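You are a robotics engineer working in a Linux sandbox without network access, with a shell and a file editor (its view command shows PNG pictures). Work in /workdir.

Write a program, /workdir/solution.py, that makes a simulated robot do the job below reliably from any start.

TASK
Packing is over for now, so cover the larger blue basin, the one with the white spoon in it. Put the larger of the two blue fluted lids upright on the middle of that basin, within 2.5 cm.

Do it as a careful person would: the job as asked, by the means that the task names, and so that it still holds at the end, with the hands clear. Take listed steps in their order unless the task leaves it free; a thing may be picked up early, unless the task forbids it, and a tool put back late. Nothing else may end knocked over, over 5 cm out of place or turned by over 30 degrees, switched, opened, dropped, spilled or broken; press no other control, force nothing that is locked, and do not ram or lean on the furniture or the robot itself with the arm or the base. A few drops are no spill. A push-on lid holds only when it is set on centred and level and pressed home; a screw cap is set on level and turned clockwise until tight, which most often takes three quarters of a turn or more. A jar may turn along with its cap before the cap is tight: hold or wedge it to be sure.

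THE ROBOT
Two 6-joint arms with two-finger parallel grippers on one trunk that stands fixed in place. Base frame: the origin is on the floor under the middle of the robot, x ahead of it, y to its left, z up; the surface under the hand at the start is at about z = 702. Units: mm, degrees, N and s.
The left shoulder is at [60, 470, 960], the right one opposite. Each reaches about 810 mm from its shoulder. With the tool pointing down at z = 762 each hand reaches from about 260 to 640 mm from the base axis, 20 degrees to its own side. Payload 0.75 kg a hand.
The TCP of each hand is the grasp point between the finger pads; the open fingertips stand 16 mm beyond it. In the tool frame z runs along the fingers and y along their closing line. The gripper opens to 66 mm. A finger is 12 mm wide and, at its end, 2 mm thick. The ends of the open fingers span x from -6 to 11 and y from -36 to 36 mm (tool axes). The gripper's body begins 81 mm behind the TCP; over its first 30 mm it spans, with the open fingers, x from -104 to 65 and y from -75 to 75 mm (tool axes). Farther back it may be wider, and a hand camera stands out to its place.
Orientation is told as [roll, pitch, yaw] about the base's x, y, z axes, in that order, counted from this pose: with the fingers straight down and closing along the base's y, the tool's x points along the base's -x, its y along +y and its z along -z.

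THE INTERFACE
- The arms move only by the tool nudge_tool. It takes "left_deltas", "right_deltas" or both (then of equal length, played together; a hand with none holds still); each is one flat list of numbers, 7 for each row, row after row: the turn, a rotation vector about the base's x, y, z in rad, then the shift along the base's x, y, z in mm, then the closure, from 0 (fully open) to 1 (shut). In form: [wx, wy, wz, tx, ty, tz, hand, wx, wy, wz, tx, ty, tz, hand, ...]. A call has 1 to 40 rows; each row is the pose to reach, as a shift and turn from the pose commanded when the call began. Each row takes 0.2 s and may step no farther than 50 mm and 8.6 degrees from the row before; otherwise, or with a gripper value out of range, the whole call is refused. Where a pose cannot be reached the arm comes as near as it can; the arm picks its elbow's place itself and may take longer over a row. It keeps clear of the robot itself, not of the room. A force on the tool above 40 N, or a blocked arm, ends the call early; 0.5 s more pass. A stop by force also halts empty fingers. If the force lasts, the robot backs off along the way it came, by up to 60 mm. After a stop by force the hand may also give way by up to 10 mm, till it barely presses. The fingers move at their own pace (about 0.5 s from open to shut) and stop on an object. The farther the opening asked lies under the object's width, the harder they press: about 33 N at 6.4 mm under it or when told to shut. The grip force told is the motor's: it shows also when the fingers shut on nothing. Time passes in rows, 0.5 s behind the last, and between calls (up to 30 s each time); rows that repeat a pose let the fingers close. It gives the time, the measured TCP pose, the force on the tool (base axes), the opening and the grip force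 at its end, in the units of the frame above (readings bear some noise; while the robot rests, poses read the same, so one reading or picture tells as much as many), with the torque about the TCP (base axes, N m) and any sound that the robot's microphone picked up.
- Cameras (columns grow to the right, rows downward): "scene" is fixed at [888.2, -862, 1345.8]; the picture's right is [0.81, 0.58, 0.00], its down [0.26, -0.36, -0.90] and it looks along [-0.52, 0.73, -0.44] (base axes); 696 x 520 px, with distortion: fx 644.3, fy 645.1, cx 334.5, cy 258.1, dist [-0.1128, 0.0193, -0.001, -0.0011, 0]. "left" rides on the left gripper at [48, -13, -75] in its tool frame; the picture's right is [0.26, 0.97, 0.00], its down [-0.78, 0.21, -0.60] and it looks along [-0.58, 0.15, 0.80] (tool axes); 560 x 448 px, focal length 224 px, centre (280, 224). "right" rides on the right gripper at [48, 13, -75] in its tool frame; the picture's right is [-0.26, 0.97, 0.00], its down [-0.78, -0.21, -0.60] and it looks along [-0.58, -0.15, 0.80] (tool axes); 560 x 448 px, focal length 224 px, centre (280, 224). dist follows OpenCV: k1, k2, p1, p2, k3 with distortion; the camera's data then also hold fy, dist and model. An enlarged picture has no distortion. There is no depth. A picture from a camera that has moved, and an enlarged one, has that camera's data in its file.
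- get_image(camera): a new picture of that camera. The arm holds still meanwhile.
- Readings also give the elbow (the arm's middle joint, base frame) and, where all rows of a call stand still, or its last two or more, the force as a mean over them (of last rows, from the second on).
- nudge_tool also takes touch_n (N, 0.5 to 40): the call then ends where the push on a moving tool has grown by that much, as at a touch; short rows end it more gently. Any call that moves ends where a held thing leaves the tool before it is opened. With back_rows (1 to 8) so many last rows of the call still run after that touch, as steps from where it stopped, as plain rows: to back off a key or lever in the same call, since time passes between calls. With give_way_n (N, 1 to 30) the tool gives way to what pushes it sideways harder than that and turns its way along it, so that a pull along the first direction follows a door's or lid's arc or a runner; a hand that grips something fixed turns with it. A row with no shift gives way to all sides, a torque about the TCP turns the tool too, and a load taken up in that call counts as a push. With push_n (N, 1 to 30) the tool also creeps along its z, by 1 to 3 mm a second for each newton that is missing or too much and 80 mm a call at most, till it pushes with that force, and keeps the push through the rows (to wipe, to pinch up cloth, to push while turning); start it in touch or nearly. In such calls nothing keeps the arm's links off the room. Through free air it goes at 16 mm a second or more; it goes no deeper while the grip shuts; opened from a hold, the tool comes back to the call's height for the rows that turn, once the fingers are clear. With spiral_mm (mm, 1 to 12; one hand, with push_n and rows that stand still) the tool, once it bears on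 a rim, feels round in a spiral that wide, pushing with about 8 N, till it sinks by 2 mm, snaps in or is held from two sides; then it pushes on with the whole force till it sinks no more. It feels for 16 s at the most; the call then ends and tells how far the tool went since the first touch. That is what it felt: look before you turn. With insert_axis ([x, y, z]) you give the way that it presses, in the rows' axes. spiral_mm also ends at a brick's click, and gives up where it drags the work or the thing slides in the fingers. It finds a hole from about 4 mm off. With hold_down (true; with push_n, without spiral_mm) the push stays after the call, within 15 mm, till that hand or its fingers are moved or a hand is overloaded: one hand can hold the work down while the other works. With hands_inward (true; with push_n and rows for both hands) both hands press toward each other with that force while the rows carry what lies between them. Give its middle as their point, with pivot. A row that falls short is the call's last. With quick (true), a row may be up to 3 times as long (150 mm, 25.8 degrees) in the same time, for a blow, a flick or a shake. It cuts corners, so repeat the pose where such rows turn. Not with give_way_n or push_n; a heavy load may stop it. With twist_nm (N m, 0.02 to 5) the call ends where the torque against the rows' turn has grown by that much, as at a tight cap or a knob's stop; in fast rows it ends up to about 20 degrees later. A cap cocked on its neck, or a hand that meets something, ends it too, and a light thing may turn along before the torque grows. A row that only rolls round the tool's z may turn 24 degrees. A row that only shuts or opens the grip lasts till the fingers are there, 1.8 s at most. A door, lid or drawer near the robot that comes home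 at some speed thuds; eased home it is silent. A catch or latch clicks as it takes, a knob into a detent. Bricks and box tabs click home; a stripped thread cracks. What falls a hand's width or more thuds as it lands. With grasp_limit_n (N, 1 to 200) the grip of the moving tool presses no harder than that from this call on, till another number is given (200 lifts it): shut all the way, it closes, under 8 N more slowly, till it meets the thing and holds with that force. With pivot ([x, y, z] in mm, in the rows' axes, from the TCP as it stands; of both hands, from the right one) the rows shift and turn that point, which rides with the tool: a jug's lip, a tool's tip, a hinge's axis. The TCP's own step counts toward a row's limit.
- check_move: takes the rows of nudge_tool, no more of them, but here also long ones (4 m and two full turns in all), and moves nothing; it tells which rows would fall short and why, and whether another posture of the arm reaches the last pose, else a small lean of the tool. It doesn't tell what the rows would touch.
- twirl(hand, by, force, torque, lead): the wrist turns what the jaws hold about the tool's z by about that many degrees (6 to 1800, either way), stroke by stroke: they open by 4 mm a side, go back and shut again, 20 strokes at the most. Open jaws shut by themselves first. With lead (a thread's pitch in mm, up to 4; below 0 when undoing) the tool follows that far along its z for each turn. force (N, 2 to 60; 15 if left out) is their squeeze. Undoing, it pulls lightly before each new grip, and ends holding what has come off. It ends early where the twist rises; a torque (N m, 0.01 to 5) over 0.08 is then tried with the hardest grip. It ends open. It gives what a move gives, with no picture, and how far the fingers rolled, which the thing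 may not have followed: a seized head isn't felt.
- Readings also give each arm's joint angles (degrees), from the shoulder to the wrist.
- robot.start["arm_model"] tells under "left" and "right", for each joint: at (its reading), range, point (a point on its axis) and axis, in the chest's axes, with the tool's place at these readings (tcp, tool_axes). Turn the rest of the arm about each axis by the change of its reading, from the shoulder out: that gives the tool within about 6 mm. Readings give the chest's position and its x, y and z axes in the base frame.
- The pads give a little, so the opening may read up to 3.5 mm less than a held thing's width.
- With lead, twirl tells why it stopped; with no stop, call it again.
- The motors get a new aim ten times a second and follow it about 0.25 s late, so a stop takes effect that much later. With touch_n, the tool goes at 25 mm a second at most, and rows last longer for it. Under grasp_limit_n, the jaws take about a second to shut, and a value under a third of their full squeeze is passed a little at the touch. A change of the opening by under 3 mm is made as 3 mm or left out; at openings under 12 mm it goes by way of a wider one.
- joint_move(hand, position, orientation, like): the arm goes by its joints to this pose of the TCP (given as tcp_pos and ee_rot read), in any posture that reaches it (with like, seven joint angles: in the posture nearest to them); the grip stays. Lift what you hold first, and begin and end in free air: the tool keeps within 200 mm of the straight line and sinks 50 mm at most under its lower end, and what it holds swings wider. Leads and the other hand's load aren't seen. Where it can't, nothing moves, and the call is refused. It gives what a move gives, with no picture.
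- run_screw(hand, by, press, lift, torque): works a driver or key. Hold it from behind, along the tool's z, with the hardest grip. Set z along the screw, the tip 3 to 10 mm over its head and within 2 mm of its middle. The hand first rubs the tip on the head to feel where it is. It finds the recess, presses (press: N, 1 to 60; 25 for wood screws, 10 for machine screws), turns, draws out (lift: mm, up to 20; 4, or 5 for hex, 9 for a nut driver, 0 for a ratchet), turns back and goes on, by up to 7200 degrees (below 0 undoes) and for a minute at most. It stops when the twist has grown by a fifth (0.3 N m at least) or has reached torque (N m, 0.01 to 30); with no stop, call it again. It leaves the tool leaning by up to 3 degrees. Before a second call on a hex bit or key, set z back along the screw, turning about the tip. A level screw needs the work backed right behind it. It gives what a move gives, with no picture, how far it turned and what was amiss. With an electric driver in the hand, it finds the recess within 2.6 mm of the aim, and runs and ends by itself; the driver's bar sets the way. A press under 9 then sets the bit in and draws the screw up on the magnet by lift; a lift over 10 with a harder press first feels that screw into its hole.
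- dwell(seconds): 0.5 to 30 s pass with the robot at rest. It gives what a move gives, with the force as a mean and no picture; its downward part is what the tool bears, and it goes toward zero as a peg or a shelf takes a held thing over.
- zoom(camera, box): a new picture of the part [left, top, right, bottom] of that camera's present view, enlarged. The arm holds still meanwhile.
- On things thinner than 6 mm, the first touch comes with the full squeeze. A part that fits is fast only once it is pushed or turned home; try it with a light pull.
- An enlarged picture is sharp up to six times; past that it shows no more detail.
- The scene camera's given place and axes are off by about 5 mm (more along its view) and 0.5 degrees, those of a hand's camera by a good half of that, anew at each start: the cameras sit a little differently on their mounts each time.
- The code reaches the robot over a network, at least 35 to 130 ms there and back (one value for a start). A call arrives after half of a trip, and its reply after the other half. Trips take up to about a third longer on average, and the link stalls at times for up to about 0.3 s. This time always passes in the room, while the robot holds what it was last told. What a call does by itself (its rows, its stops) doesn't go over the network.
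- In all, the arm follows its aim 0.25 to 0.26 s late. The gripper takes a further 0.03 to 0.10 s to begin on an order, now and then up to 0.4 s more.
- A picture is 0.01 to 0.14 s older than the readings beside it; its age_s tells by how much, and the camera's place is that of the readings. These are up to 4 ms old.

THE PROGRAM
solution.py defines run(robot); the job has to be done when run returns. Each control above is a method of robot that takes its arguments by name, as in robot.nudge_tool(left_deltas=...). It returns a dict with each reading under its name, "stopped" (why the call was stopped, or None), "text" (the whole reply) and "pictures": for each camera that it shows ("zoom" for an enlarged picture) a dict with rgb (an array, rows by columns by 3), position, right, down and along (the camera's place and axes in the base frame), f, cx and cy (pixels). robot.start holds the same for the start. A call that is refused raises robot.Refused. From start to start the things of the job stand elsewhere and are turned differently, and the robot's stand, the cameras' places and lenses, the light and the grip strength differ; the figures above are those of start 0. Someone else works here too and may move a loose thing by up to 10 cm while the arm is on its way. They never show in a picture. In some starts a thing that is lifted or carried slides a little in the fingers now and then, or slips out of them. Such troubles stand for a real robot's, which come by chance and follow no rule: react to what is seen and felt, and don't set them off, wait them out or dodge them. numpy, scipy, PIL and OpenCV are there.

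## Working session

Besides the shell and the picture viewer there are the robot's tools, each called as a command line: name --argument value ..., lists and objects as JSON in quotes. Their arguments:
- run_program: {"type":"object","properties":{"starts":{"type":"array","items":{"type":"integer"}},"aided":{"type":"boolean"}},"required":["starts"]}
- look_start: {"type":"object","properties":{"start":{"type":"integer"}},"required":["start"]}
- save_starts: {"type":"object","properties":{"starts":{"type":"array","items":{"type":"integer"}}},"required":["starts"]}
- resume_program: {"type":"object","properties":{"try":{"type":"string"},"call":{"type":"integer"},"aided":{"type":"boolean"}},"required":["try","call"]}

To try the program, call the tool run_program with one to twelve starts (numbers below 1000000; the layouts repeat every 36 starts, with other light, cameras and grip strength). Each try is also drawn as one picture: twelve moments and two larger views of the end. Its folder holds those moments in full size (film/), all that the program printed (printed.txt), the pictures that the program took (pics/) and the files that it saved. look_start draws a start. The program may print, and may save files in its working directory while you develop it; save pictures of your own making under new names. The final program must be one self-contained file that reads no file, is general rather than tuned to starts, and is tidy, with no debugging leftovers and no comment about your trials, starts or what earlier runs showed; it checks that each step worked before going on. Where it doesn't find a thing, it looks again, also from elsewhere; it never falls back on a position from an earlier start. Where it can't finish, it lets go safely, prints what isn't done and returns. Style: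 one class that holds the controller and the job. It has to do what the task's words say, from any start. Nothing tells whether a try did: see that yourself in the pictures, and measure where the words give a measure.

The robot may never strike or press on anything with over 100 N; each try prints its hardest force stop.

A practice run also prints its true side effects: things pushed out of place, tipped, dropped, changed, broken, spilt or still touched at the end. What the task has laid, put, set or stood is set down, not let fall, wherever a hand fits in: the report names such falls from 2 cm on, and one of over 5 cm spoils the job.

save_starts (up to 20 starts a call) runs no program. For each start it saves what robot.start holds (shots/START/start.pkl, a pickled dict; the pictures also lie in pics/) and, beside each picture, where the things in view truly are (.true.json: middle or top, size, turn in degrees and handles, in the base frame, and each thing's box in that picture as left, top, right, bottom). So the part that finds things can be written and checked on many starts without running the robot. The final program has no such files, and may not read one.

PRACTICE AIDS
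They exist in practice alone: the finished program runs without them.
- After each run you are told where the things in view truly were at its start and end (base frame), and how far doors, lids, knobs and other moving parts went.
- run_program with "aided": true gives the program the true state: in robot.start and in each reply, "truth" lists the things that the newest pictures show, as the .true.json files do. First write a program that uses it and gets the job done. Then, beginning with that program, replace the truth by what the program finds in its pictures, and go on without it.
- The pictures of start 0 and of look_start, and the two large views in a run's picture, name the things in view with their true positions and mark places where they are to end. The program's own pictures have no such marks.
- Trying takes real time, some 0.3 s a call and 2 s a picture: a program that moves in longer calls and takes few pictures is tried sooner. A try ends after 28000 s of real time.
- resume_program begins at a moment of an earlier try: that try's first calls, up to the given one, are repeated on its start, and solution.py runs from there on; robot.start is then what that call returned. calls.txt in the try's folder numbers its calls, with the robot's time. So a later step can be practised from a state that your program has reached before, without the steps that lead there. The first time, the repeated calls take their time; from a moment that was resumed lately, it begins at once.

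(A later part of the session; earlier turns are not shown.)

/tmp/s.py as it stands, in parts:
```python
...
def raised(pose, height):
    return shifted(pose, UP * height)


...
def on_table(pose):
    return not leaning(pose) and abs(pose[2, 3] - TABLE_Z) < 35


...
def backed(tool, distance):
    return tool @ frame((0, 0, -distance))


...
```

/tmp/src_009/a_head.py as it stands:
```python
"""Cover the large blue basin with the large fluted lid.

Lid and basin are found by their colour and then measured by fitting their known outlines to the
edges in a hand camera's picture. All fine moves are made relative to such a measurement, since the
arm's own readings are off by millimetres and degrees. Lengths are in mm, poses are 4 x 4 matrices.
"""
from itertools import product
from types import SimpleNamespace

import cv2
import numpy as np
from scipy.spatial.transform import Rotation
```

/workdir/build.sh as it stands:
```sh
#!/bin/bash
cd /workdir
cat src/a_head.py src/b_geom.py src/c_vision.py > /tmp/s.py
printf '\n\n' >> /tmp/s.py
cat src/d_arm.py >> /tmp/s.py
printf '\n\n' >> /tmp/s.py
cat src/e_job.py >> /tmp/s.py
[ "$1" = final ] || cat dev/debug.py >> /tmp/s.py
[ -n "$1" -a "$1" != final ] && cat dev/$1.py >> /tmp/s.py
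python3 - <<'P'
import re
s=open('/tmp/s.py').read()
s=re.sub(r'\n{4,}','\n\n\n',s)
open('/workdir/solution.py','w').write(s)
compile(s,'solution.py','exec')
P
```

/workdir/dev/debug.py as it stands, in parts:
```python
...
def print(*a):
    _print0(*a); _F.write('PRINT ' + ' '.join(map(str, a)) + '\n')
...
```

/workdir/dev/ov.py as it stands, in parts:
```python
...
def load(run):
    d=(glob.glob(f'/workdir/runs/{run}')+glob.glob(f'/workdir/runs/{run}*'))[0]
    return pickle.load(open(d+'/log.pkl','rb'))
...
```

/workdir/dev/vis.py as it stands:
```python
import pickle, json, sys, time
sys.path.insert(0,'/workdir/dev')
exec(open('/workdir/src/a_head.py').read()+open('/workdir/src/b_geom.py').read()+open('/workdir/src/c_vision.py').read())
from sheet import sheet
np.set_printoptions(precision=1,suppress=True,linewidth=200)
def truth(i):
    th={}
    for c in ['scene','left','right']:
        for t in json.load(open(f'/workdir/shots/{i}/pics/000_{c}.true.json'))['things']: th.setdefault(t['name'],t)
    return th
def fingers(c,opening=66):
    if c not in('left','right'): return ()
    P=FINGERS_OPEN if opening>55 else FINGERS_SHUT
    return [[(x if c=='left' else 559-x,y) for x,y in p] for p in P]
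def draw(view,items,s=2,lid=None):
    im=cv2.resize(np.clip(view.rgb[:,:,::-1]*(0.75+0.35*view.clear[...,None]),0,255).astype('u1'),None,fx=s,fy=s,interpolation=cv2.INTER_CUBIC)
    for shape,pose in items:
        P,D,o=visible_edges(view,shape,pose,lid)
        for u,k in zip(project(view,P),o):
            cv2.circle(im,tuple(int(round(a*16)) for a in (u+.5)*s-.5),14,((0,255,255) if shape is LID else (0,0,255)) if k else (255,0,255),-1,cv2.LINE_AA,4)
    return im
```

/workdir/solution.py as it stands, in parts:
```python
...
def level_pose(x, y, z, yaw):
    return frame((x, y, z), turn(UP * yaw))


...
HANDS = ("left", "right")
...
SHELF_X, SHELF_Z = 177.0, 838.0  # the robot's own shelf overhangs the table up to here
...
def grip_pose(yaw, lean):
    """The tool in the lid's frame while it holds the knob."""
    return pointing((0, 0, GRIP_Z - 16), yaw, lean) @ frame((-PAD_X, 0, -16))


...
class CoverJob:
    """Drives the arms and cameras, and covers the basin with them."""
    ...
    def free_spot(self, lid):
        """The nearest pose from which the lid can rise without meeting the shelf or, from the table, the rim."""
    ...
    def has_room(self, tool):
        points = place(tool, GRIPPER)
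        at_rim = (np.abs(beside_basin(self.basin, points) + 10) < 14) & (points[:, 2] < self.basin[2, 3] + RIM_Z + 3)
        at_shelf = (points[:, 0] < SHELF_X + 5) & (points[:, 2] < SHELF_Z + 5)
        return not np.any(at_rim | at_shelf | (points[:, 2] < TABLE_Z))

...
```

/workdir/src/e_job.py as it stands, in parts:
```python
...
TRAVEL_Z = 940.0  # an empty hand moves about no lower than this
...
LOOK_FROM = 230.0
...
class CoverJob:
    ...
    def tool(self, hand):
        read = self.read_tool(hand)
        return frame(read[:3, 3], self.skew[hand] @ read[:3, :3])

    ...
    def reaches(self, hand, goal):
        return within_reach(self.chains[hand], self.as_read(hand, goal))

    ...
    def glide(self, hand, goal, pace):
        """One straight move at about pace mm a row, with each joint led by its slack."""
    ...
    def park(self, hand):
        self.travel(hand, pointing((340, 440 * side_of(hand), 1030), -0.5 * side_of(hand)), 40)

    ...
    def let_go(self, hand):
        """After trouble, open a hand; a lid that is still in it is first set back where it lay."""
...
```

```bash
cd /workdir && cat src/d_arm.py
```

```text
# ------------------------------------------------------------------------------------------ arms

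HANDS = ("left", "right")
JOINTS = [0, 1, 3, 4, 5, 6]  # the readings also list a joint that never moves
ELBOW_BEND = np.radians(40)  # a straighter arm is too near the end of its reach
FINGERS_DOWN = np.diag([-1.0, 1.0, -1.0])


def arm_chain(start, hand):
    model = start["arm_model"][hand]
    chest = frame(start["chest position"], np.array(start["chest axes"]).T)
    tool = frame(model["tcp"], Rotation.from_matrix(np.array(model["tool_axes"]).T).as_matrix())
    at, limits, points, axes = (np.array(model[key], float)[JOINTS] for key in ("at", "range", "point", "axis"))
    limits = np.radians(limits + (5, -5))
    limits[2, 0] = ELBOW_BEND
    return SimpleNamespace(at=np.radians(at), limits=limits, points=place(chest, points),
                           axes=unit(axes @ chest[:3, :3].T), tool=frame(chest[:3, 3]) @ tool)


def forward(chain, angles):
    """The tool's pose at these joint angles, and how it changes with each of them."""
    link, axes, points = np.eye(4), [], []
    for axis, point, rotation in zip(chain.axes, chain.points, turn(chain.axes * (angles - chain.at)[:, None])):
        axes.append(link[:3, :3] @ axis)
        points.append(place(link, point))
        link = link @ about(point, rotation)
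    tool = link @ chain.tool
    return tool, np.hstack([np.cross(axes, tool[:3, 3] - points), axes]).T


def inverse(chain, goal, angles):
    """Joint angles that put the tool at the goal, from the given ones on; None if there are none."""
    for _ in range(25):
        tool, jacobian = forward(chain, angles)
        step = np.linalg.lstsq(jacobian, difference(tool, goal), rcond=None)[0]
        angles = angles + step / max(1.0, np.abs(step).max() / 0.35)
        if np.abs(step).max() < 1e-5:
            return angles
    return None


def slack(chain, tool):
    """How far friction lets each joint trail its aim; at the shoulder it grows with the arm's reach."""
    reach = np.linalg.norm(tool[:2, 3] - chain.points[1, :2])
    return np.radians([0.13, 0.45 + 0.0014 * reach, 0.28, 0.08, 0.12, 0.12])


def within_reach(chain, goal):
    shoulder = chain.points[1]
    wrist = goal[:3, 3] - np.linalg.norm(chain.tool[:3, 3] - chain.points[4]) * goal[:3, 2]
    if np.linalg.norm(wrist - shoulder) > np.linalg.norm(np.diff(chain.points[[1, 2, 4]], axis=0), axis=1).sum():
        return False
    angles = inverse(chain, goal, chain.at)
    return angles is not None and bool(np.all((angles > chain.limits[:, 0]) & (angles < chain.limits[:, 1])))


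def pointing(position, yaw, lean=0.0):
    """A tool pose with the fingers down, then leant about their closing line to point toward yaw."""
    return frame(position, turn(UP * yaw) @ turn((0, -lean, 0)) @ FINGERS_DOWN)


def backed(tool, distance):
    return tool @ frame((0, 0, -distance))


def other_hand(hand):
    return HANDS[1 - HANDS.index(hand)]


def side_of(hand):
    return 1 if hand == "left" else -1


def gripper_points():
    """Points on the outside of the open fingers and of the gripper's body, in the tool's frame."""
    z = np.arange(-80, 17, 8)
    x, y = (np.interp(z, (-70, -30, 16), sizes) for sizes in ((25, 18, 10), (72, 55, 36)))
    fingers = [np.c_[sx * x, sy * y, z] for sx in (1, -1) for sy in (1, -1)]
    return np.vstack(fingers + [(x, y, -81) for x in (65, -104) for y in (75, 0, -75)])


GRIPPER = gripper_points()
```

```bash
cd /workdir && cat src/e_job.py
```

```text
# ------------------------------------------------------------------------------------------- job

WORK_AREA = (200, 600, -850, 850)
SHELF_X, SHELF_Z = 177.0, 838.0  # the robot's own shelf overhangs the table up to here
TRAVEL_Z = 940.0  # an empty hand moves about no lower than this
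GRIP_Z = 52.0  # of the TCP over the lid's foot, with the fingertips just over the dome
PAD_X = 3.0  # the middle of the fingertips in the tool's frame
LOOK_FROM = 230.0
CARRY_GAP = 38.0
TOUCH_N = 11.0  # more than the joints' friction shows in a free descent
TRIES = 12


def grip_pose(yaw, lean):
    """The tool in the lid's frame while it holds the knob."""
    return pointing((0, 0, GRIP_Z - 16), yaw, lean) @ frame((-PAD_X, 0, -16))


def bearing(origin, target):
    return np.arctan2(target[1] - origin[1], target[0] - origin[0])


class CoverJob:
    """Drives the arms and cameras, and covers the basin with them."""

    def __init__(self, robot):
        self.robot = robot
        self.reading = robot.start
        self.chains = {hand: arm_chain(robot.start, hand) for hand in HANDS}
        self.closure = dict.fromkeys(HANDS, 0.0)
        self.trail = {hand: np.zeros(6) for hand in HANDS}  # how far each joint is behind its aim
        self.skew = {hand: np.eye(3) for hand in HANDS}  # turns the hand's read axes to its true ones
        self.lid = self.basin = None  # where they were last seen at rest
        self.held = None  # the lid in the frame of the tool that holds it
        self.grips_tried = []

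    # ---- moving

    def read_tool(self, hand):
        axes = Rotation.from_euler("xyz", self.reading[f"{hand}_ee_rot"], degrees=True).as_matrix()
        return frame(self.reading[f"{hand}_tcp_pos"], axes @ FINGERS_DOWN)

    def tool(self, hand):
        read = self.read_tool(hand)
        return frame(read[:3, 3], self.skew[hand] @ read[:3, :3])

    def as_read(self, hand, goal):
        return frame(goal[:3, 3], self.skew[hand].T @ goal[:3, :3])

    def shoulder(self, hand):
        return self.chains[hand].points[1]

    def reaches(self, hand, goal):
        return within_reach(self.chains[hand], self.as_read(hand, goal))

    def opening(self, hand):
        return self.reading[f"{hand}_opening"]

    def send(self, hand, steps):
        rows = [float(value) for step in steps for value in (*step[3:], *step[:3], self.closure[hand])]
        self.reading = self.robot.nudge_tool(**{f"{hand}_deltas": rows})
        if self.reading["stopped"]:
            self.trail[hand] = np.zeros(6)
            raise RuntimeError(f"the {hand} arm was stopped: {self.reading['stopped']}")

    def glide(self, hand, goal, pace):
        """One straight move at about pace mm a row, with each joint led by its slack."""
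        chain, start, trail = self.chains[hand], self.read_tool(hand), self.trail[hand]
        read = np.radians(self.reading[f"{hand}_joint angles"])[JOINTS]
        angles = inverse(chain, start, read)
        angles = read if angles is None else angles
        way = difference(start, self.as_read(hand, goal))
        count = int(np.ceil(1.5 * max(np.linalg.norm(way[:3]) / pace, np.linalg.norm(way[3:]) / 0.09, 1)))
        aims, lead, play = [forward(chain, angles + trail)[0]], trail, slack(chain, goal)
        shares = np.minimum(np.arange(1, count + 3) / count, 1)
        for share in shares * shares * (3 - 2 * shares):
            following = inverse(chain, stepped(start, share * way), angles)
            if following is None:
                raise RuntimeError(f"the {hand} arm cannot reach that far")
            lead = np.where(np.abs(following - angles) > 3e-4, np.sign(following - angles) * play, lead)
            angles, trail = following, trail + np.clip(lead - trail, -play, play)
            aims.append(forward(chain, angles + trail)[0])
        self.trail[hand] = trail
        for first in range(0, len(aims) - 1, 40):
            self.send(hand, [difference(aims[first], aim) for aim in aims[first + 1:first + 41]])

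    def miss(self, hand, goal):
        """How far the tool is from the goal, in mm; a turn counts by what it does to the lid's end."""
        error = difference(self.tool(hand), goal)
        return max(np.linalg.norm(error[:3]), LID_HALF[0] * np.linalg.norm(error[3:]))

    def move(self, hand, goal, tolerance, pace=15.0):
        """Bring the tool to the goal, correcting until it is within tolerance, and never pushing on where it sticks."""
        for correction in range(6):
            miss = self.miss(hand, goal)
            if miss < tolerance:
                return
            self.glide(hand, goal, pace)
            if correction and self.miss(hand, goal) > max(tolerance + 8, 0.7 * miss):
                raise RuntimeError(f"the {hand} hand does not get to its goal")

    def travel(self, hand, goal, tolerance=15.0):
        """Move an empty hand through the free air over the table."""
        tool = self.tool(hand)
        if tool[2, 3] < TRAVEL_Z - 30 and distance_between(tool, goal) > 30:
            self.glide(hand, backed(tool, min((TRAVEL_Z - tool[2, 3]) / max(-tool[2, 2], 0.5), LOOK_FROM)), 25)
        self.move(hand, goal, tolerance, pace=25)

    def park(self, hand):
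        self.travel(hand, pointing((340, 440 * side_of(hand), 1030), -0.5 * side_of(hand)), 40)

    def feel_down(self, hand, goal, depth):
        """Descend to the goal and creep on, by depth at most; tells whether the tool came to bear on something.

        The press is then eased off, or the fingers would drag the lid along as they open or shut.
        """
        self.glide(hand, goal, 4)
        aim = self.tool(hand)[2, 3]
        while True:
            touched = self.reading[f"{hand}_wrist_force"][2] > TOUCH_N or self.tool(hand)[2, 3] > aim + 7
            if touched or self.tool(hand)[2, 3] < goal[2, 3] - depth:
                break
            self.send(hand, np.outer((0.5, 1, 1), (0, 0, -2, 0, 0, 0)))
            aim -= 2
        self.glide(hand, raised(self.tool(hand), 1.5), 4)
        return touched

    def set_fingers(self, hand, closure):
        self.closure[hand] = closure
        self.send(hand, np.zeros((4, 6)))

    def holds_knob(self, hand):
        return abs(self.opening(hand) - KNOB_WIDTH - 1) < 5

    # ---- seeing

    def look(self, camera):
        picture = self.robot.get_image(camera=camera)["pictures"][camera]
        if camera not in HANDS:
            return make_view(picture)
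        view = make_view(picture, finger_outlines(camera, self.opening(camera)))
        view.pose = about(self.tool(camera)[:3, 3], self.skew[camera]) @ view.pose
        return view

    def level_by(self, hand, fit):
        """The true pose of a thing that stands level. If it is well seen, the hand's lean is learnt from it."""
        if fit.share < 0.8:
            return flattened(fit.pose)
        fix = turn(np.cross(fit.pose[:3, 2], UP))
        self.skew[hand] = fix @ self.skew[hand]
        return about(self.tool(hand)[:3, 3], fix) @ fit.pose

    def go_above(self, pose, height=310.0):
        """Bring the better placed hand's camera over a thing, with the thing across its picture."""
        target = np.r_[pose[:2, 3], TABLE_Z]
        hands = sorted(HANDS, key=lambda hand: np.linalg.norm(self.shoulder(hand) - target))
        for lean, hand in product(np.radians([0, 10, 20, 30, 40]), hands):
            side = -side_of(hand)
            across = yaw_of(aligned(level_pose(0, 0, 0, yaw_of(pose) + side * np.radians(70)), side * 0.9))
            for yaw in (across, bearing(self.shoulder(hand), target)):
                post = backed(pointing(target, yaw, lean), height)
                if self.reaches(hand, post):
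                    self.park(other_hand(hand))
                    self.travel(hand, post)
                    return hand
        return None

    def see_basin(self, hand, guess):
        basin = locate(self.look(hand), BASIN, guess)
        return None if basin is None else self.level_by(hand, basin)

    def see_lid(self, hand, guess):
        """The lid's pose, or None. Where it lies on the basin, the basin is measured along with it."""
        view = self.look(hand)
        lid = locate(view, LID, guess)
        if lid is None:
            return None
        if leaning(lid.pose):
            return lid.pose
        if on_table(lid.pose):
            return self.level_by(hand, lid)
        basin = locate(view, BASIN, self.basin, lid.pose)
        if basin is None:
            return None
        self.basin = self.level_by(hand, basin)
        return self.basin @ np.linalg.inv(basin.pose) @ seated(view, basin.pose, lid.pose)

    def guesses(self, shape, last):
        """Places to look at: where the thing was, what the cameras show now, then what they show from elsewhere."""
        if last is not None:
            yield last
        for round_, y in enumerate((None, 300, 0, -300)):
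            if y is not None:
                self.go_above(level_pose(370, y, TABLE_Z, np.pi / 2), 400)
            other = (BASIN, self.basin) if shape is LID else None
            found = [entry for camera in ("scene",) + HANDS
                     for entry in search_table(self.look(camera), shape, WORK_AREA, other)]
            yield from [pose for score, pose in sorted(found, key=lambda entry: -entry[0]) if score > 0.3][:3]
            if shape is LID and round_ == 0:
                yield from (self.basin @ frame(shift) for shift in ((0, 0, SEAT_Z), (0, 170, 0), (0, -170, 0)))

    def find(self, shape, last, see):
        for guess in self.guesses(shape, last):
            hand = self.go_above(guess)
            pose = None if hand is None else see(hand, guess)
            if pose is not None:
                return pose
        raise RuntimeError(f"the large {shape.name} was not found")

    def close_in(self, hand, shape, pose, goal, stages):
        """Near a goal given in a thing's frame by stages of (distance, tolerance), measuring the thing at each."""
        for distance, tolerance in stages:
            self.move(hand, backed(pose @ goal, distance), tolerance)
            fit = follow(self.look(hand), shape, pose)
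            if likeness(fit) < (FLUTES_LIKE_ENOUGH if shape is FLUTES else LIKE_ENOUGH):
                raise RuntimeError(f"the {shape.name} is no longer where it was")
            pose = self.level_by(hand, fit) if on_table(pose) else fit.pose
        return pose

    def covered(self):
        seat = np.linalg.inv(self.basin) @ aligned(self.lid, yaw_of(self.basin))
        return (np.hypot(*seat[:2, 3]) < 12 and abs(seat[2, 3] - SEAT_Z) < 12 and tilt_of(seat) < 5
                and abs(yaw_of(seat)) < np.radians(8))

    # ---- planning

    def free_spot(self, lid):
        """The nearest pose from which the lid can rise without meeting the shelf or, from the table, the rim."""
        steps = np.arange(-240, 241, 8)
        shifts = np.array([(x, y, 0) for x in steps for y in steps])
        edges = place(lid, LID_EDGE) + shifts[:, None]
        free = edges[..., 0].min(1) > SHELF_X + 15
        if on_table(lid):
            free &= beside_basin(self.basin, edges).min(1) > 18
        return shifted(lid, shifts[np.where(free, np.linalg.norm(shifts * (2, 1, 0), axis=1), np.inf).argmin()])

    def route(self, end):
        """The lid's poses on its way from where it lies to just over the end."""
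        clear = raised(self.free_spot(self.lid), 15)
        passing = [place(stepped(clear, share * difference(clear, end)), LID_EDGE) for share in np.linspace(0, 1, 9)]
        crosses = beside_basin(self.basin, np.array(passing)).min() < 10
        height = self.basin[2, 3] + RIM_Z * crosses + CARRY_GAP
        high = raised(clear, max(height - place(clear, LID_EDGE)[:, 2].min(), 0))
        drawn_in = shifted(high, (min(end[0, 3] + 50 - high[0, 3], 0), 0, 0))  # keeps off what stands farther out
        return [clear, high, drawn_in, raised(end, height - end[2, 3])]

    def has_room(self, tool):
        points = place(tool, GRIPPER)
        at_rim = (np.abs(beside_basin(self.basin, points) + 10) < 14) & (points[:, 2] < self.basin[2, 3] + RIM_Z + 3)
        at_shelf = (points[:, 0] < SHELF_X + 5) & (points[:, 2] < SHELF_Z + 5)
        return not np.any(at_rim | at_shelf | (points[:, 2] < TABLE_Z))

    def choose_grip(self, end, leans):
        """The hand and grip with which the lid can go from where it lies to the end, or None."""
        options = []
        for hand, yaw, lean in product(HANDS, range(0, 360, 60), leans):
            outward = bearing(self.shoulder(hand), (self.lid[:3, 3] + end[:3, 3]) / 2)
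            askew = np.degrees(np.arccos(np.cos(yaw_of(end) + np.radians(yaw) - outward)))
            lengthwise = yaw % 180 == 0  # the camera then sees less of the lid
            far = np.linalg.norm(self.shoulder(hand) - self.lid[:3, 3])
            worn = self.grips_tried.count((hand, yaw, lean)) // 3  # one that keeps failing gives way to another
            if askew < 75:
                options.append((abs(lean) + 20 * lengthwise + askew / 20 + far / 200 + 15 * worn, hand, yaw, lean))
        route = self.route(end)
        for _, hand, yaw, lean in sorted(options):
            grip = grip_pose(np.radians(yaw), np.radians(lean))
            tools = [backed(pose @ grip, distance) for pose in (self.lid, end) for distance in (0, 40, LOOK_FROM)]
            tools += [pose @ grip for pose in route]
            if all(self.has_room(tool) and self.reaches(hand, tool) for tool in tools):
                self.grips_tried.append((hand, yaw, lean))
                return hand, grip
        return None

    def plan(self):
        """The hand, grip and end of the next move: onto the basin, or else nearer to it for the other hand."""
        self.basin = aligned(self.basin, yaw_of(self.lid))
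        side = np.sign(self.lid[1, 3] - self.basin[1, 3])
        relays = [level_pose(SHELF_X + 140, self.basin[1, 3] + side * beside, TABLE_Z, yaw_of(self.basin))
                  for beside in (205, 260, 320, 400)]
        nearer = [spot for spot in relays if side * (self.lid[1, 3] - spot[1, 3]) > 40]
        relays = [self.free_spot(spot) for spot in (nearer if on_table(self.lid) else relays[1:])]
        for leans in ((0, 7, 14, 21), (-35, -28, -21, -14, -7, 28, 35)):
            for end in [raised(self.basin, RIM_Z)] + relays:
                choice = self.choose_grip(end, leans)
                if choice is not None:
                    return (*choice, end)
        raise RuntimeError("neither hand can carry the lid from where it lies")

    # ---- watching the basin while the lid hides it from the hand that carries

    def post_watch(self, hand):
        """Set a hand aside with its camera on the basin."""
        side, target = side_of(hand), self.basin[:3, 3] + 30 * UP
        outermost = max(side * self.lid[1, 3], side * self.basin[1, 3])
        for beyond in (280, 340, 400):
            position = np.array([350, side * (outermost + beyond), 1070])
            post = pointing(position, bearing(position, target), np.arccos(unit(position - target)[2]))
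            if self.reaches(hand, post):
                self.travel(hand, post, 25)
                return
        self.park(hand)

    def sight_basin(self, watcher):
        """The basin's pose as the watching hand sees it, or None where it has no good view."""
        fit = resight(self.look(watcher), BASIN, self.basin)
        return fit.pose if likeness(fit) > VERY_LIKE else None

    def keep_watch(self, hand, sighted):
        """Follow the basin from where the other hand sighted it; gives the pose in which it sees it now."""
        view, to_watcher = self.look(other_hand(hand)), sighted @ np.linalg.inv(self.basin)
        lid = to_watcher @ self.tool(hand) @ self.held
        fit = fit_edges(view, BASIN, sighted, 4, FLAT_DOUBT, lid)
        if likeness(fit) < VERY_LIKE:
            steps = np.arange(-112, 113, 4)
            poses = sighted @ pose_grid(steps, steps, 0, np.radians(np.arange(-24, 25, 4)))
            fit = best_fit(view, BASIN, poses, 6, FLAT_DOUBT, lid)
        if distance_between(fit.pose, sighted) < 8:
            return sighted
        if likeness(fit) < VERY_LIKE:
            raise RuntimeError("the basin was lost from sight")
        self.basin = flattened(np.linalg.inv(to_watcher) @ fit.pose)
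        return fit.pose

    # ---- handling the lid

    def look_along(self, hand, grip, see, pose):
        """Measure a thing from where the way to it begins."""
        self.travel(hand, backed(pose @ grip, LOOK_FROM))
        seen = see(hand, pose)
        if seen is None or distance_between(seen, pose) > 60 or leaning(seen) != leaning(pose):
            raise RuntimeError("things are no longer where they were")
        return seen

    def pick(self, hand, grip):
        first = self.lid = self.look_along(hand, grip, self.see_lid, self.lid)
        on_rim = not (on_table(first) or leaning(first))
        self.lid = self.close_in(hand, FLUTES if on_rim else LID, first, grip, [(110, 5), (45, 4), (12, 3)])
        if on_rim:
            self.basin = shifted(self.basin, self.lid[:3, 3] - first[:3, 3])
        self.move(hand, backed(self.lid @ grip, 12), 2.5)
        self.feel_down(hand, self.lid @ frame((0, 0, 3)) @ grip, 3 if leaning(first) else 7)
        self.held = np.linalg.inv(self.tool(hand)) @ self.lid
        self.set_fingers(hand, 1.0)
        self.check_hold(hand)

    def check_hold(self, hand):
        """Make sure that the lid is in the fingers, and note how it sits there."""
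        if not self.holds_knob(hand):
            raise RuntimeError("the fingers don't hold the knob")
        tool = self.tool(hand)
        self.held = np.linalg.inv(tool) @ after_sliding(self.look(hand), tool, tool @ self.held)

    def carry(self, hand, pose, tolerance=6.0):
        goal = pose @ np.linalg.inv(self.held)
        if self.miss(hand, goal) > tolerance:
            self.move(hand, goal, tolerance)
            self.check_hold(hand)

    def set_down(self, hand, end):
        self.carry(hand, raised(end, 14), 3.0)
        if not self.feel_down(hand, raised(end, 1) @ np.linalg.inv(self.held), 20):
            raise RuntimeError("nothing takes the lid's weight")
        self.release(hand)

    def release(self, hand):
        """Free the knob, and open the fingers wide only once they are clear of the dome."""
        self.lid, self.held = self.tool(hand) @ self.held, None
        self.set_fingers(hand, 0.42)
        self.glide(hand, backed(self.tool(hand), 30), 8)
        self.set_fingers(hand, 0.0)
        self.glide(hand, backed(self.tool(hand), 70), 15)

    def shift_lid(self):
        """Pick the lid up and set it on the basin or, where no hand reaches both, beside it."""
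        hand, grip, end = self.plan()
        watcher, sighted, skew = other_hand(hand), None, None
        if on_table(self.lid) and not on_table(end):
            self.post_watch(watcher)
            goal = raised(grip, RIM_Z)
            self.basin = self.look_along(hand, goal, self.see_basin, self.basin)
            self.basin = self.close_in(hand, BASIN, self.basin, goal, [(100, 5)])
            sighted, skew = self.sight_basin(watcher), self.skew[hand]
        else:
            self.park(watcher)
        self.pick(hand, grip)
        *lifting, above = self.route(end if on_table(end) else raised(self.basin, RIM_Z))
        for pose in lifting:
            self.carry(hand, pose)
        if skew is not None:
            self.skew[hand] = skew  # the lean that the hand has over the basin
        self.carry(hand, above)
        if sighted is not None:
            self.stay_over_basin(hand, sighted)
        self.set_down(hand, end if on_table(end) else raised(self.basin, RIM_Z))

    def stay_over_basin(self, hand, sighted):
        """Bring the lid to just over the rim, following the basin if it moves."""
        for _ in range(4):
            before = self.basin
            for gap in (CARRY_GAP, 14):
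                self.carry(hand, raised(before, RIM_Z + gap), 4.0)
                sighted = self.keep_watch(hand, sighted)
                if self.basin is not before:
                    self.carry(hand, raised(before, RIM_Z + CARRY_GAP))
                    break
            else:
                return
        raise RuntimeError("the basin doesn't stay in its place")

    def let_go(self, hand):
        """After trouble, open a hand; a lid that is still in it is first set back where it lay."""
        if self.held is not None and self.closure[hand]:
            self.set_fingers(hand, 1.0)
            if self.holds_knob(hand) and self.tool(hand)[2, 3] > (self.lid @ np.linalg.inv(self.held))[2, 3] + 8:
                try:
                    back, self.lid = self.free_spot(self.lid), self.tool(hand) @ self.held
                    for pose in self.route(back)[1:]:
                        self.carry(hand, pose)
                    self.set_down(hand, back)
                    return
                except (RuntimeError, self.robot.Refused):
                    if self.holds_knob(hand):
                        self.feel_down(hand, self.tool(hand), 150)
            self.release(hand)
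        elif self.closure[hand] or self.opening(hand) < 55:
            self.set_fingers(hand, 0.0)

    def run(self):
        trouble = "it could not be set on"
        for attempt in range(TRIES + 1):
            try:
                for hand in HANDS:
                    self.let_go(hand)
                self.basin = self.find(BASIN, self.basin, self.see_basin)
                self.lid = self.find(LID, self.lid, self.see_lid)
                if self.covered():
                    print("Done: the large lid lies on the middle of the large basin.")
                    return
                if attempt < TRIES:
                    self.shift_lid()
            except (RuntimeError, self.robot.Refused) as error:
                trouble = error
                print(f"Starting afresh, since {error}.")
        print(f"Not done: the large lid is not on the middle of the large basin ({trouble}).")


def run(robot):
    CoverJob(robot).run()
```

```bash
cd /workdir && python3 - <<'P'
s=open('src/e_job.py').read()
s=s.replace("""            self.glide(hand, backed(tool, min((TRAVEL_Z - tool[2, 3]) / max(-tool[2, 2], 0.5), LOOK_FROM)), 25)
""","""            clear = backed(tool, min((TRAVEL_Z - tool[2, 3]) / max(-tool[2, 2], 0.5), LOOK_FROM))
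            self.glide(hand, clear if self.reaches(hand, clear) else raised(tool, TRAVEL_Z - tool[2, 3]), 25)
""")
s=s.replace("""            tools = [backed(pose @ grip, distance) for pose in (self.lid, end) for distance in (0, 40, LOOK_FROM)]
            tools += [pose @ grip for pose in route]
""","""            tools = [backed(self.lid @ grip, distance) for distance in (0, 40, LOOK_FROM)]
            tools += [backed(end @ grip, distance) for distance in (0, 40, 100 if on_table(end) else LOOK_FROM)]
            tools += [pose @ grip for pose in route]
""")
open('src/e_job.py','w').write(s)
P
./build.sh final; cat dev/t13.py; cat dev/t14.py
```

```text
import sys,pickle,time; sys.path.insert(0,'/workdir')
from vis import truth
from solution import *
n=bad=0; L={}
for i in range(int(sys.argv[1]),36,2):
    s=pickle.load(open(f'/workdir/shots/{i}/start.pkl','rb')); T=truth(i)
    rng=np.random.default_rng(i)
    for a in np.radians(np.arange(0,360,45)):
        j=CoverJob(SimpleNamespace(start=s))
        for h in HANDS: j.skew[h]=turn(np.radians(rng.normal(0,2.5,3))*(1,1,0))
        c=np.array(T['large fluted lid']['centre'][:2])+100*np.array([np.cos(a),np.sin(a)])
        j.lid=level_pose(*c,702,np.radians(rng.uniform(-15,15))); j.basin=level_pose(*T['large serving basin']['centre'][:2],702,0)
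        E=place(j.lid,LID_EDGE)
        if beside_basin(j.basin,E).min()<-15 or E[:,0].min()<100: continue
        n+=1; o=[]; c0=c.round()
        for k in range(4):
            try: h,g,e=j.plan()
            except RuntimeError as x: print(i,'lid',c0,round(np.degrees(yaw_of(j.lid))),'basin',j.basin[:2,3],o,'FAIL'); bad+=1; break
            o.append(h)
            if not on_table(e): break
            j.lid=e
        L[len(o)]=L.get(len(o),0)+1
print(n,bad,L)
import sys,pickle,time; sys.path.insert(0,'/workdir')
from solution import *
s=pickle.load(open(f'/workdir/shots/5/start.pkl','rb'))
for x in map(int,sys.argv[1:]):
    o=[]
    for y in range(-160,501,60):
        r=''
        for yaw in (-10,0,10):
            j=CoverJob(SimpleNamespace(start=s)); j.lid=level_pose(x,y,702,np.radians(yaw)); j.basin=level_pose(390,np.clip(y-260,-321,105),702,0)
            if y-j.basin[1,3]<190: j.basin[1,3]=y-200
            try: h,g,e=j.plan(); r+=h[0].upper() if not on_table(e) else h[0]
            except RuntimeError: r+='-'
        o.append(f'{y}:{r}')
    print(x,*o)
```

```bash
cd /workdir/dev && (python3 t13.py 0 & python3 t13.py 1 & python3 t14.py 175 200 225 & python3 t14.py 250 480 520 550; wait)
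```

```text
175 -160:--- -100:--- -40:--- 20:--- 80:--- 140:--- 200:--- 260:--- 320:--- 380:--- 440:--- 500:---
200 -160:RRR -100:RRR -40:RRR 20:R-- 80:lll 140:lll 200:lll 260:lll 320:lll 380:lll 440:lll 500:lll
225 -160:RRR -100:RRR -40:RRR 20:R-R 80:llR 140:lll 200:lll 260:Lll 320:Lll 380:lll 440:lll 500:lll
250 -160:RRR -100:RRR -40:RRR 20:RRR 80:RRl 140:lll 200:lll 260:lll 320:LLL 380:lLl 440:lLl 500:lLl
480 -160:RRR -100:RRR -40:RRR 20:RRR 80:lll 140:lll 200:LLL 260:LLL 320:LLL 380:LLL 440:LLL 500:LLL
520 -160:RRR -100:RRR -40:RRR 20:lll 80:lll 140:lll 200:LLL 260:LLL 320:LLL 380:LLL 440:LLL 500:LLL
550 -160:RRR -100:RRR -40:rrR 20:Rll 80:lll 140:lll 200:LLL 260:LLL 320:LLL 380:LLL 440:LLL 500:LLL
115 0 {2: 46, 1: 69}
25 lid [223. 259.] 4 basin [340.  30.] [] FAIL
118 1 {1: 67, 2: 50, 0: 1}
```

```bash
cd /workdir/dev && cat > t15.py <<'P'
import sys,pickle,time; sys.path.insert(0,'/workdir')
from solution import *
s=pickle.load(open(f'/workdir/shots/{sys.argv[1]}/start.pkl','rb'))
x,y,yw,bx,by=map(float,sys.argv[2:7])
j=CoverJob(SimpleNamespace(start=s)); j.lid=level_pose(x,y,702,np.radians(yw)); j.basin=level_pose(bx,by,702,0)
side=np.sign(y-by)
end=j.free_spot(level_pose(SHELF_X+140,by+side*205,702,0)); print(end[:2,3])
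route=j.route(end); print([p[:3,3].round() for p in route])
for hand in HANDS:
  for yaw in (0,60,300):
    for lean in (-49,-42,-35,-28,-21,-14,-7,0):
        grip=grip_pose(np.radians(yaw),np.radians(lean))
        tools=[backed(j.lid@grip,d) for d in (0,40,150,LOOK_FROM)]+[backed(end@grip,d) for d in (0,40,100)]+[p@grip for p in route]
        print(hand,yaw,lean,''.join('.' if j.has_room(t) else 'X' for t in tools),''.join('.' if j.reaches(hand,t) else 'R' for t in tools))
P
python3 t15.py 25 223 259 4 340 30 | head -28; python3 t15.py 5 175 260 0 390 0 | head -28
```

```text
[317. 235.]
[array([319., 259., 717.]), array([319., 259., 740.]), array([319., 259., 740.]), array([317., 235., 740.])]
left 0 -49 ........... ...........
left 0 -42 ........... ...........
left 0 -35 ........... ...........
left 0 -28 ........... ...........
left 0 -21 ........... ...........
left 0 -14 ........... ...........
left 0 -7 X.......... ...........
left 0 0 X.......... ...........
left 60 -49 X.......... ...........
left 60 -42 X.......... ...........
left 60 -35 X.......... ...........
left 60 -28 XX......... ...........
left 60 -21 XX......... ...........
left 60 -14 XX......... ...........
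left 60 -7 XX......... ...........
left 60 0 XX......... ...........
left 300 -49 .X..X.....X ...R.......
left 300 -42 .X..X.....X ...R.......
left 300 -35 X...X...... ...........
left 300 -28 X...X...... ...........
left 300 -21 X.......... ...........
left 300 -14 XX......... ...........
left 300 -7 XX......... ...........
left 300 0 XX......... ...........
right 0 -49 ........... RRRRRRRRRRR
right 0 -42 ........... RRRRRRRRRRR
[317. 205.]
[array([311., 260., 717.]), array([311., 260., 740.]), array([311., 260., 740.]), array([317., 205., 740.])]
left 0 -49 X.......... ...........
left 0 -42 X.......... ...........
left 0 -35 X.......... ...........
left 0 -28 X.......... ...........
left 0 -21 X.......... ...........
left 0 -14 XX......... ...........
left 0 -7 XX......... ...........
left 0 0 XX......... ...........
left 60 -49 XX......... ...........
left 60 -42 XX......... ...........
left 60 -35 XX......... ...........
left 60 -28 XX......... ...........
left 60 -21 XX......... ...........
left 60 -14 XX......... ...........
left 60 -7 XX......... ...........
left 60 0 XX......... ...........
left 300 -49 XX..XX.XXXX ...R..R....
left 300 -42 XX..XX.XXXX ...........
left 300 -35 XX..X..X... ...........
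left 300 -28 XX..X...... ...........
left 300 -21 XX......... ...........
left 300 -14 XX......... ...........
left 300 -7 XX......... ...........
left 300 0 XX......... ...........
right 0 -49 X.......... RRRRRRRRRRR
right 0 -42 X.......... RRRRRRRRRRR
```

View /workdir/start0/pics/000_scene.png

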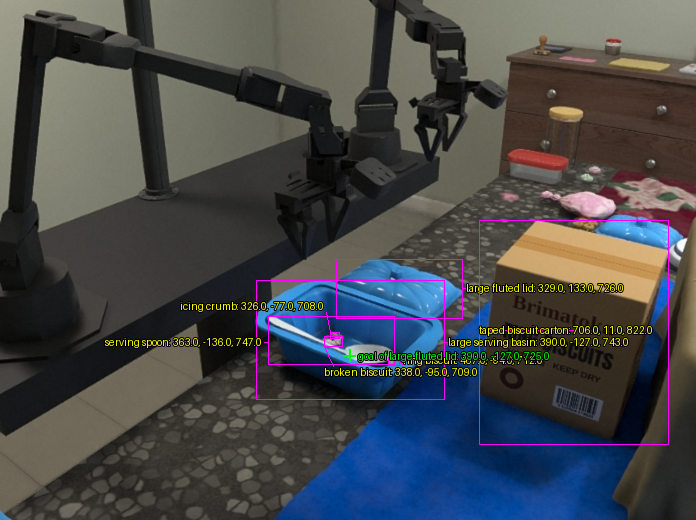

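```bash
cd /workdir && python3 - <<'P'
s=open('src/e_job.py').read()
s=s.replace("""        nearer = [spot for spot in relays if side * (self.lid[1, 3] - spot[1, 3]) > 40]
        relays = [self.free_spot(spot) for spot in (nearer if on_table(self.lid) else relays[1:])]
""","""        handier = [spot for spot in relays if np.any((spot - self.lid)[:2, 3] * (1, -side) > 40)]
        relays = [self.free_spot(spot) for spot in (handier if on_table(self.lid) else relays[1:])]
""")
s=s.replace('''"""The hand, grip and end of the next move: onto the basin, or else nearer to it for the other hand."""''',
'''"""The hand, grip and end of the next move: onto the basin, or else to a handier spot beside it."""''')
s=s.replace("""        print(f"Not done: the large lid is not on the middle of the large basin ({trouble}).")
""","""        for hand in HANDS:
            with suppress(RuntimeError, self.robot.Refused):
                self.let_go(hand)
                self.park(hand)
        print(f"Not done: the large lid is not on the middle of the large basin ({trouble}).")
""")
open('src/e_job.py','w').write(s)
s=open('src/a_head.py').read()
s=s.replace("from itertools","from contextlib import suppress\nfrom itertools")
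open('src/a_head.py','w').write(s)
s=open('src/b_geom.py').read()
s=s.rstrip('\n')+'\n\n\n'
open('src/b_geom.py','w').write(s)
P
./build.sh final; awk 'length>120{print FILENAME": "FNR": "length}' solution.py; python3 -m pyflakes solution.py; python3 -m pycodestyle --max-line-length=120 solution.py | head
python3 - <<'P'
import ast,re
s=open('/workdir/solution.py').read(); t=ast.parse(s)
names=[n.name for n in ast.walk(t) if isinstance(n,ast.FunctionDef)]+[x.id for n in t.body if isinstance(n,ast.Assign) for tg in n.targets for x in ast.walk(tg) if isinstance(x,ast.Name)]
for n in names:
    if len(re.findall(r'\b'+n+r'\b',s))<2: print('unused',n)
P
cd dev; (python3 t13.py 0 & python3 t13.py 1 ; wait)
```

```text
unused __init__
118 0 {1: 66, 2: 52}
115 0 {2: 47, 1: 68}
python3.13: No module named pyflakes
python3.13: No module named pycodestyle
```

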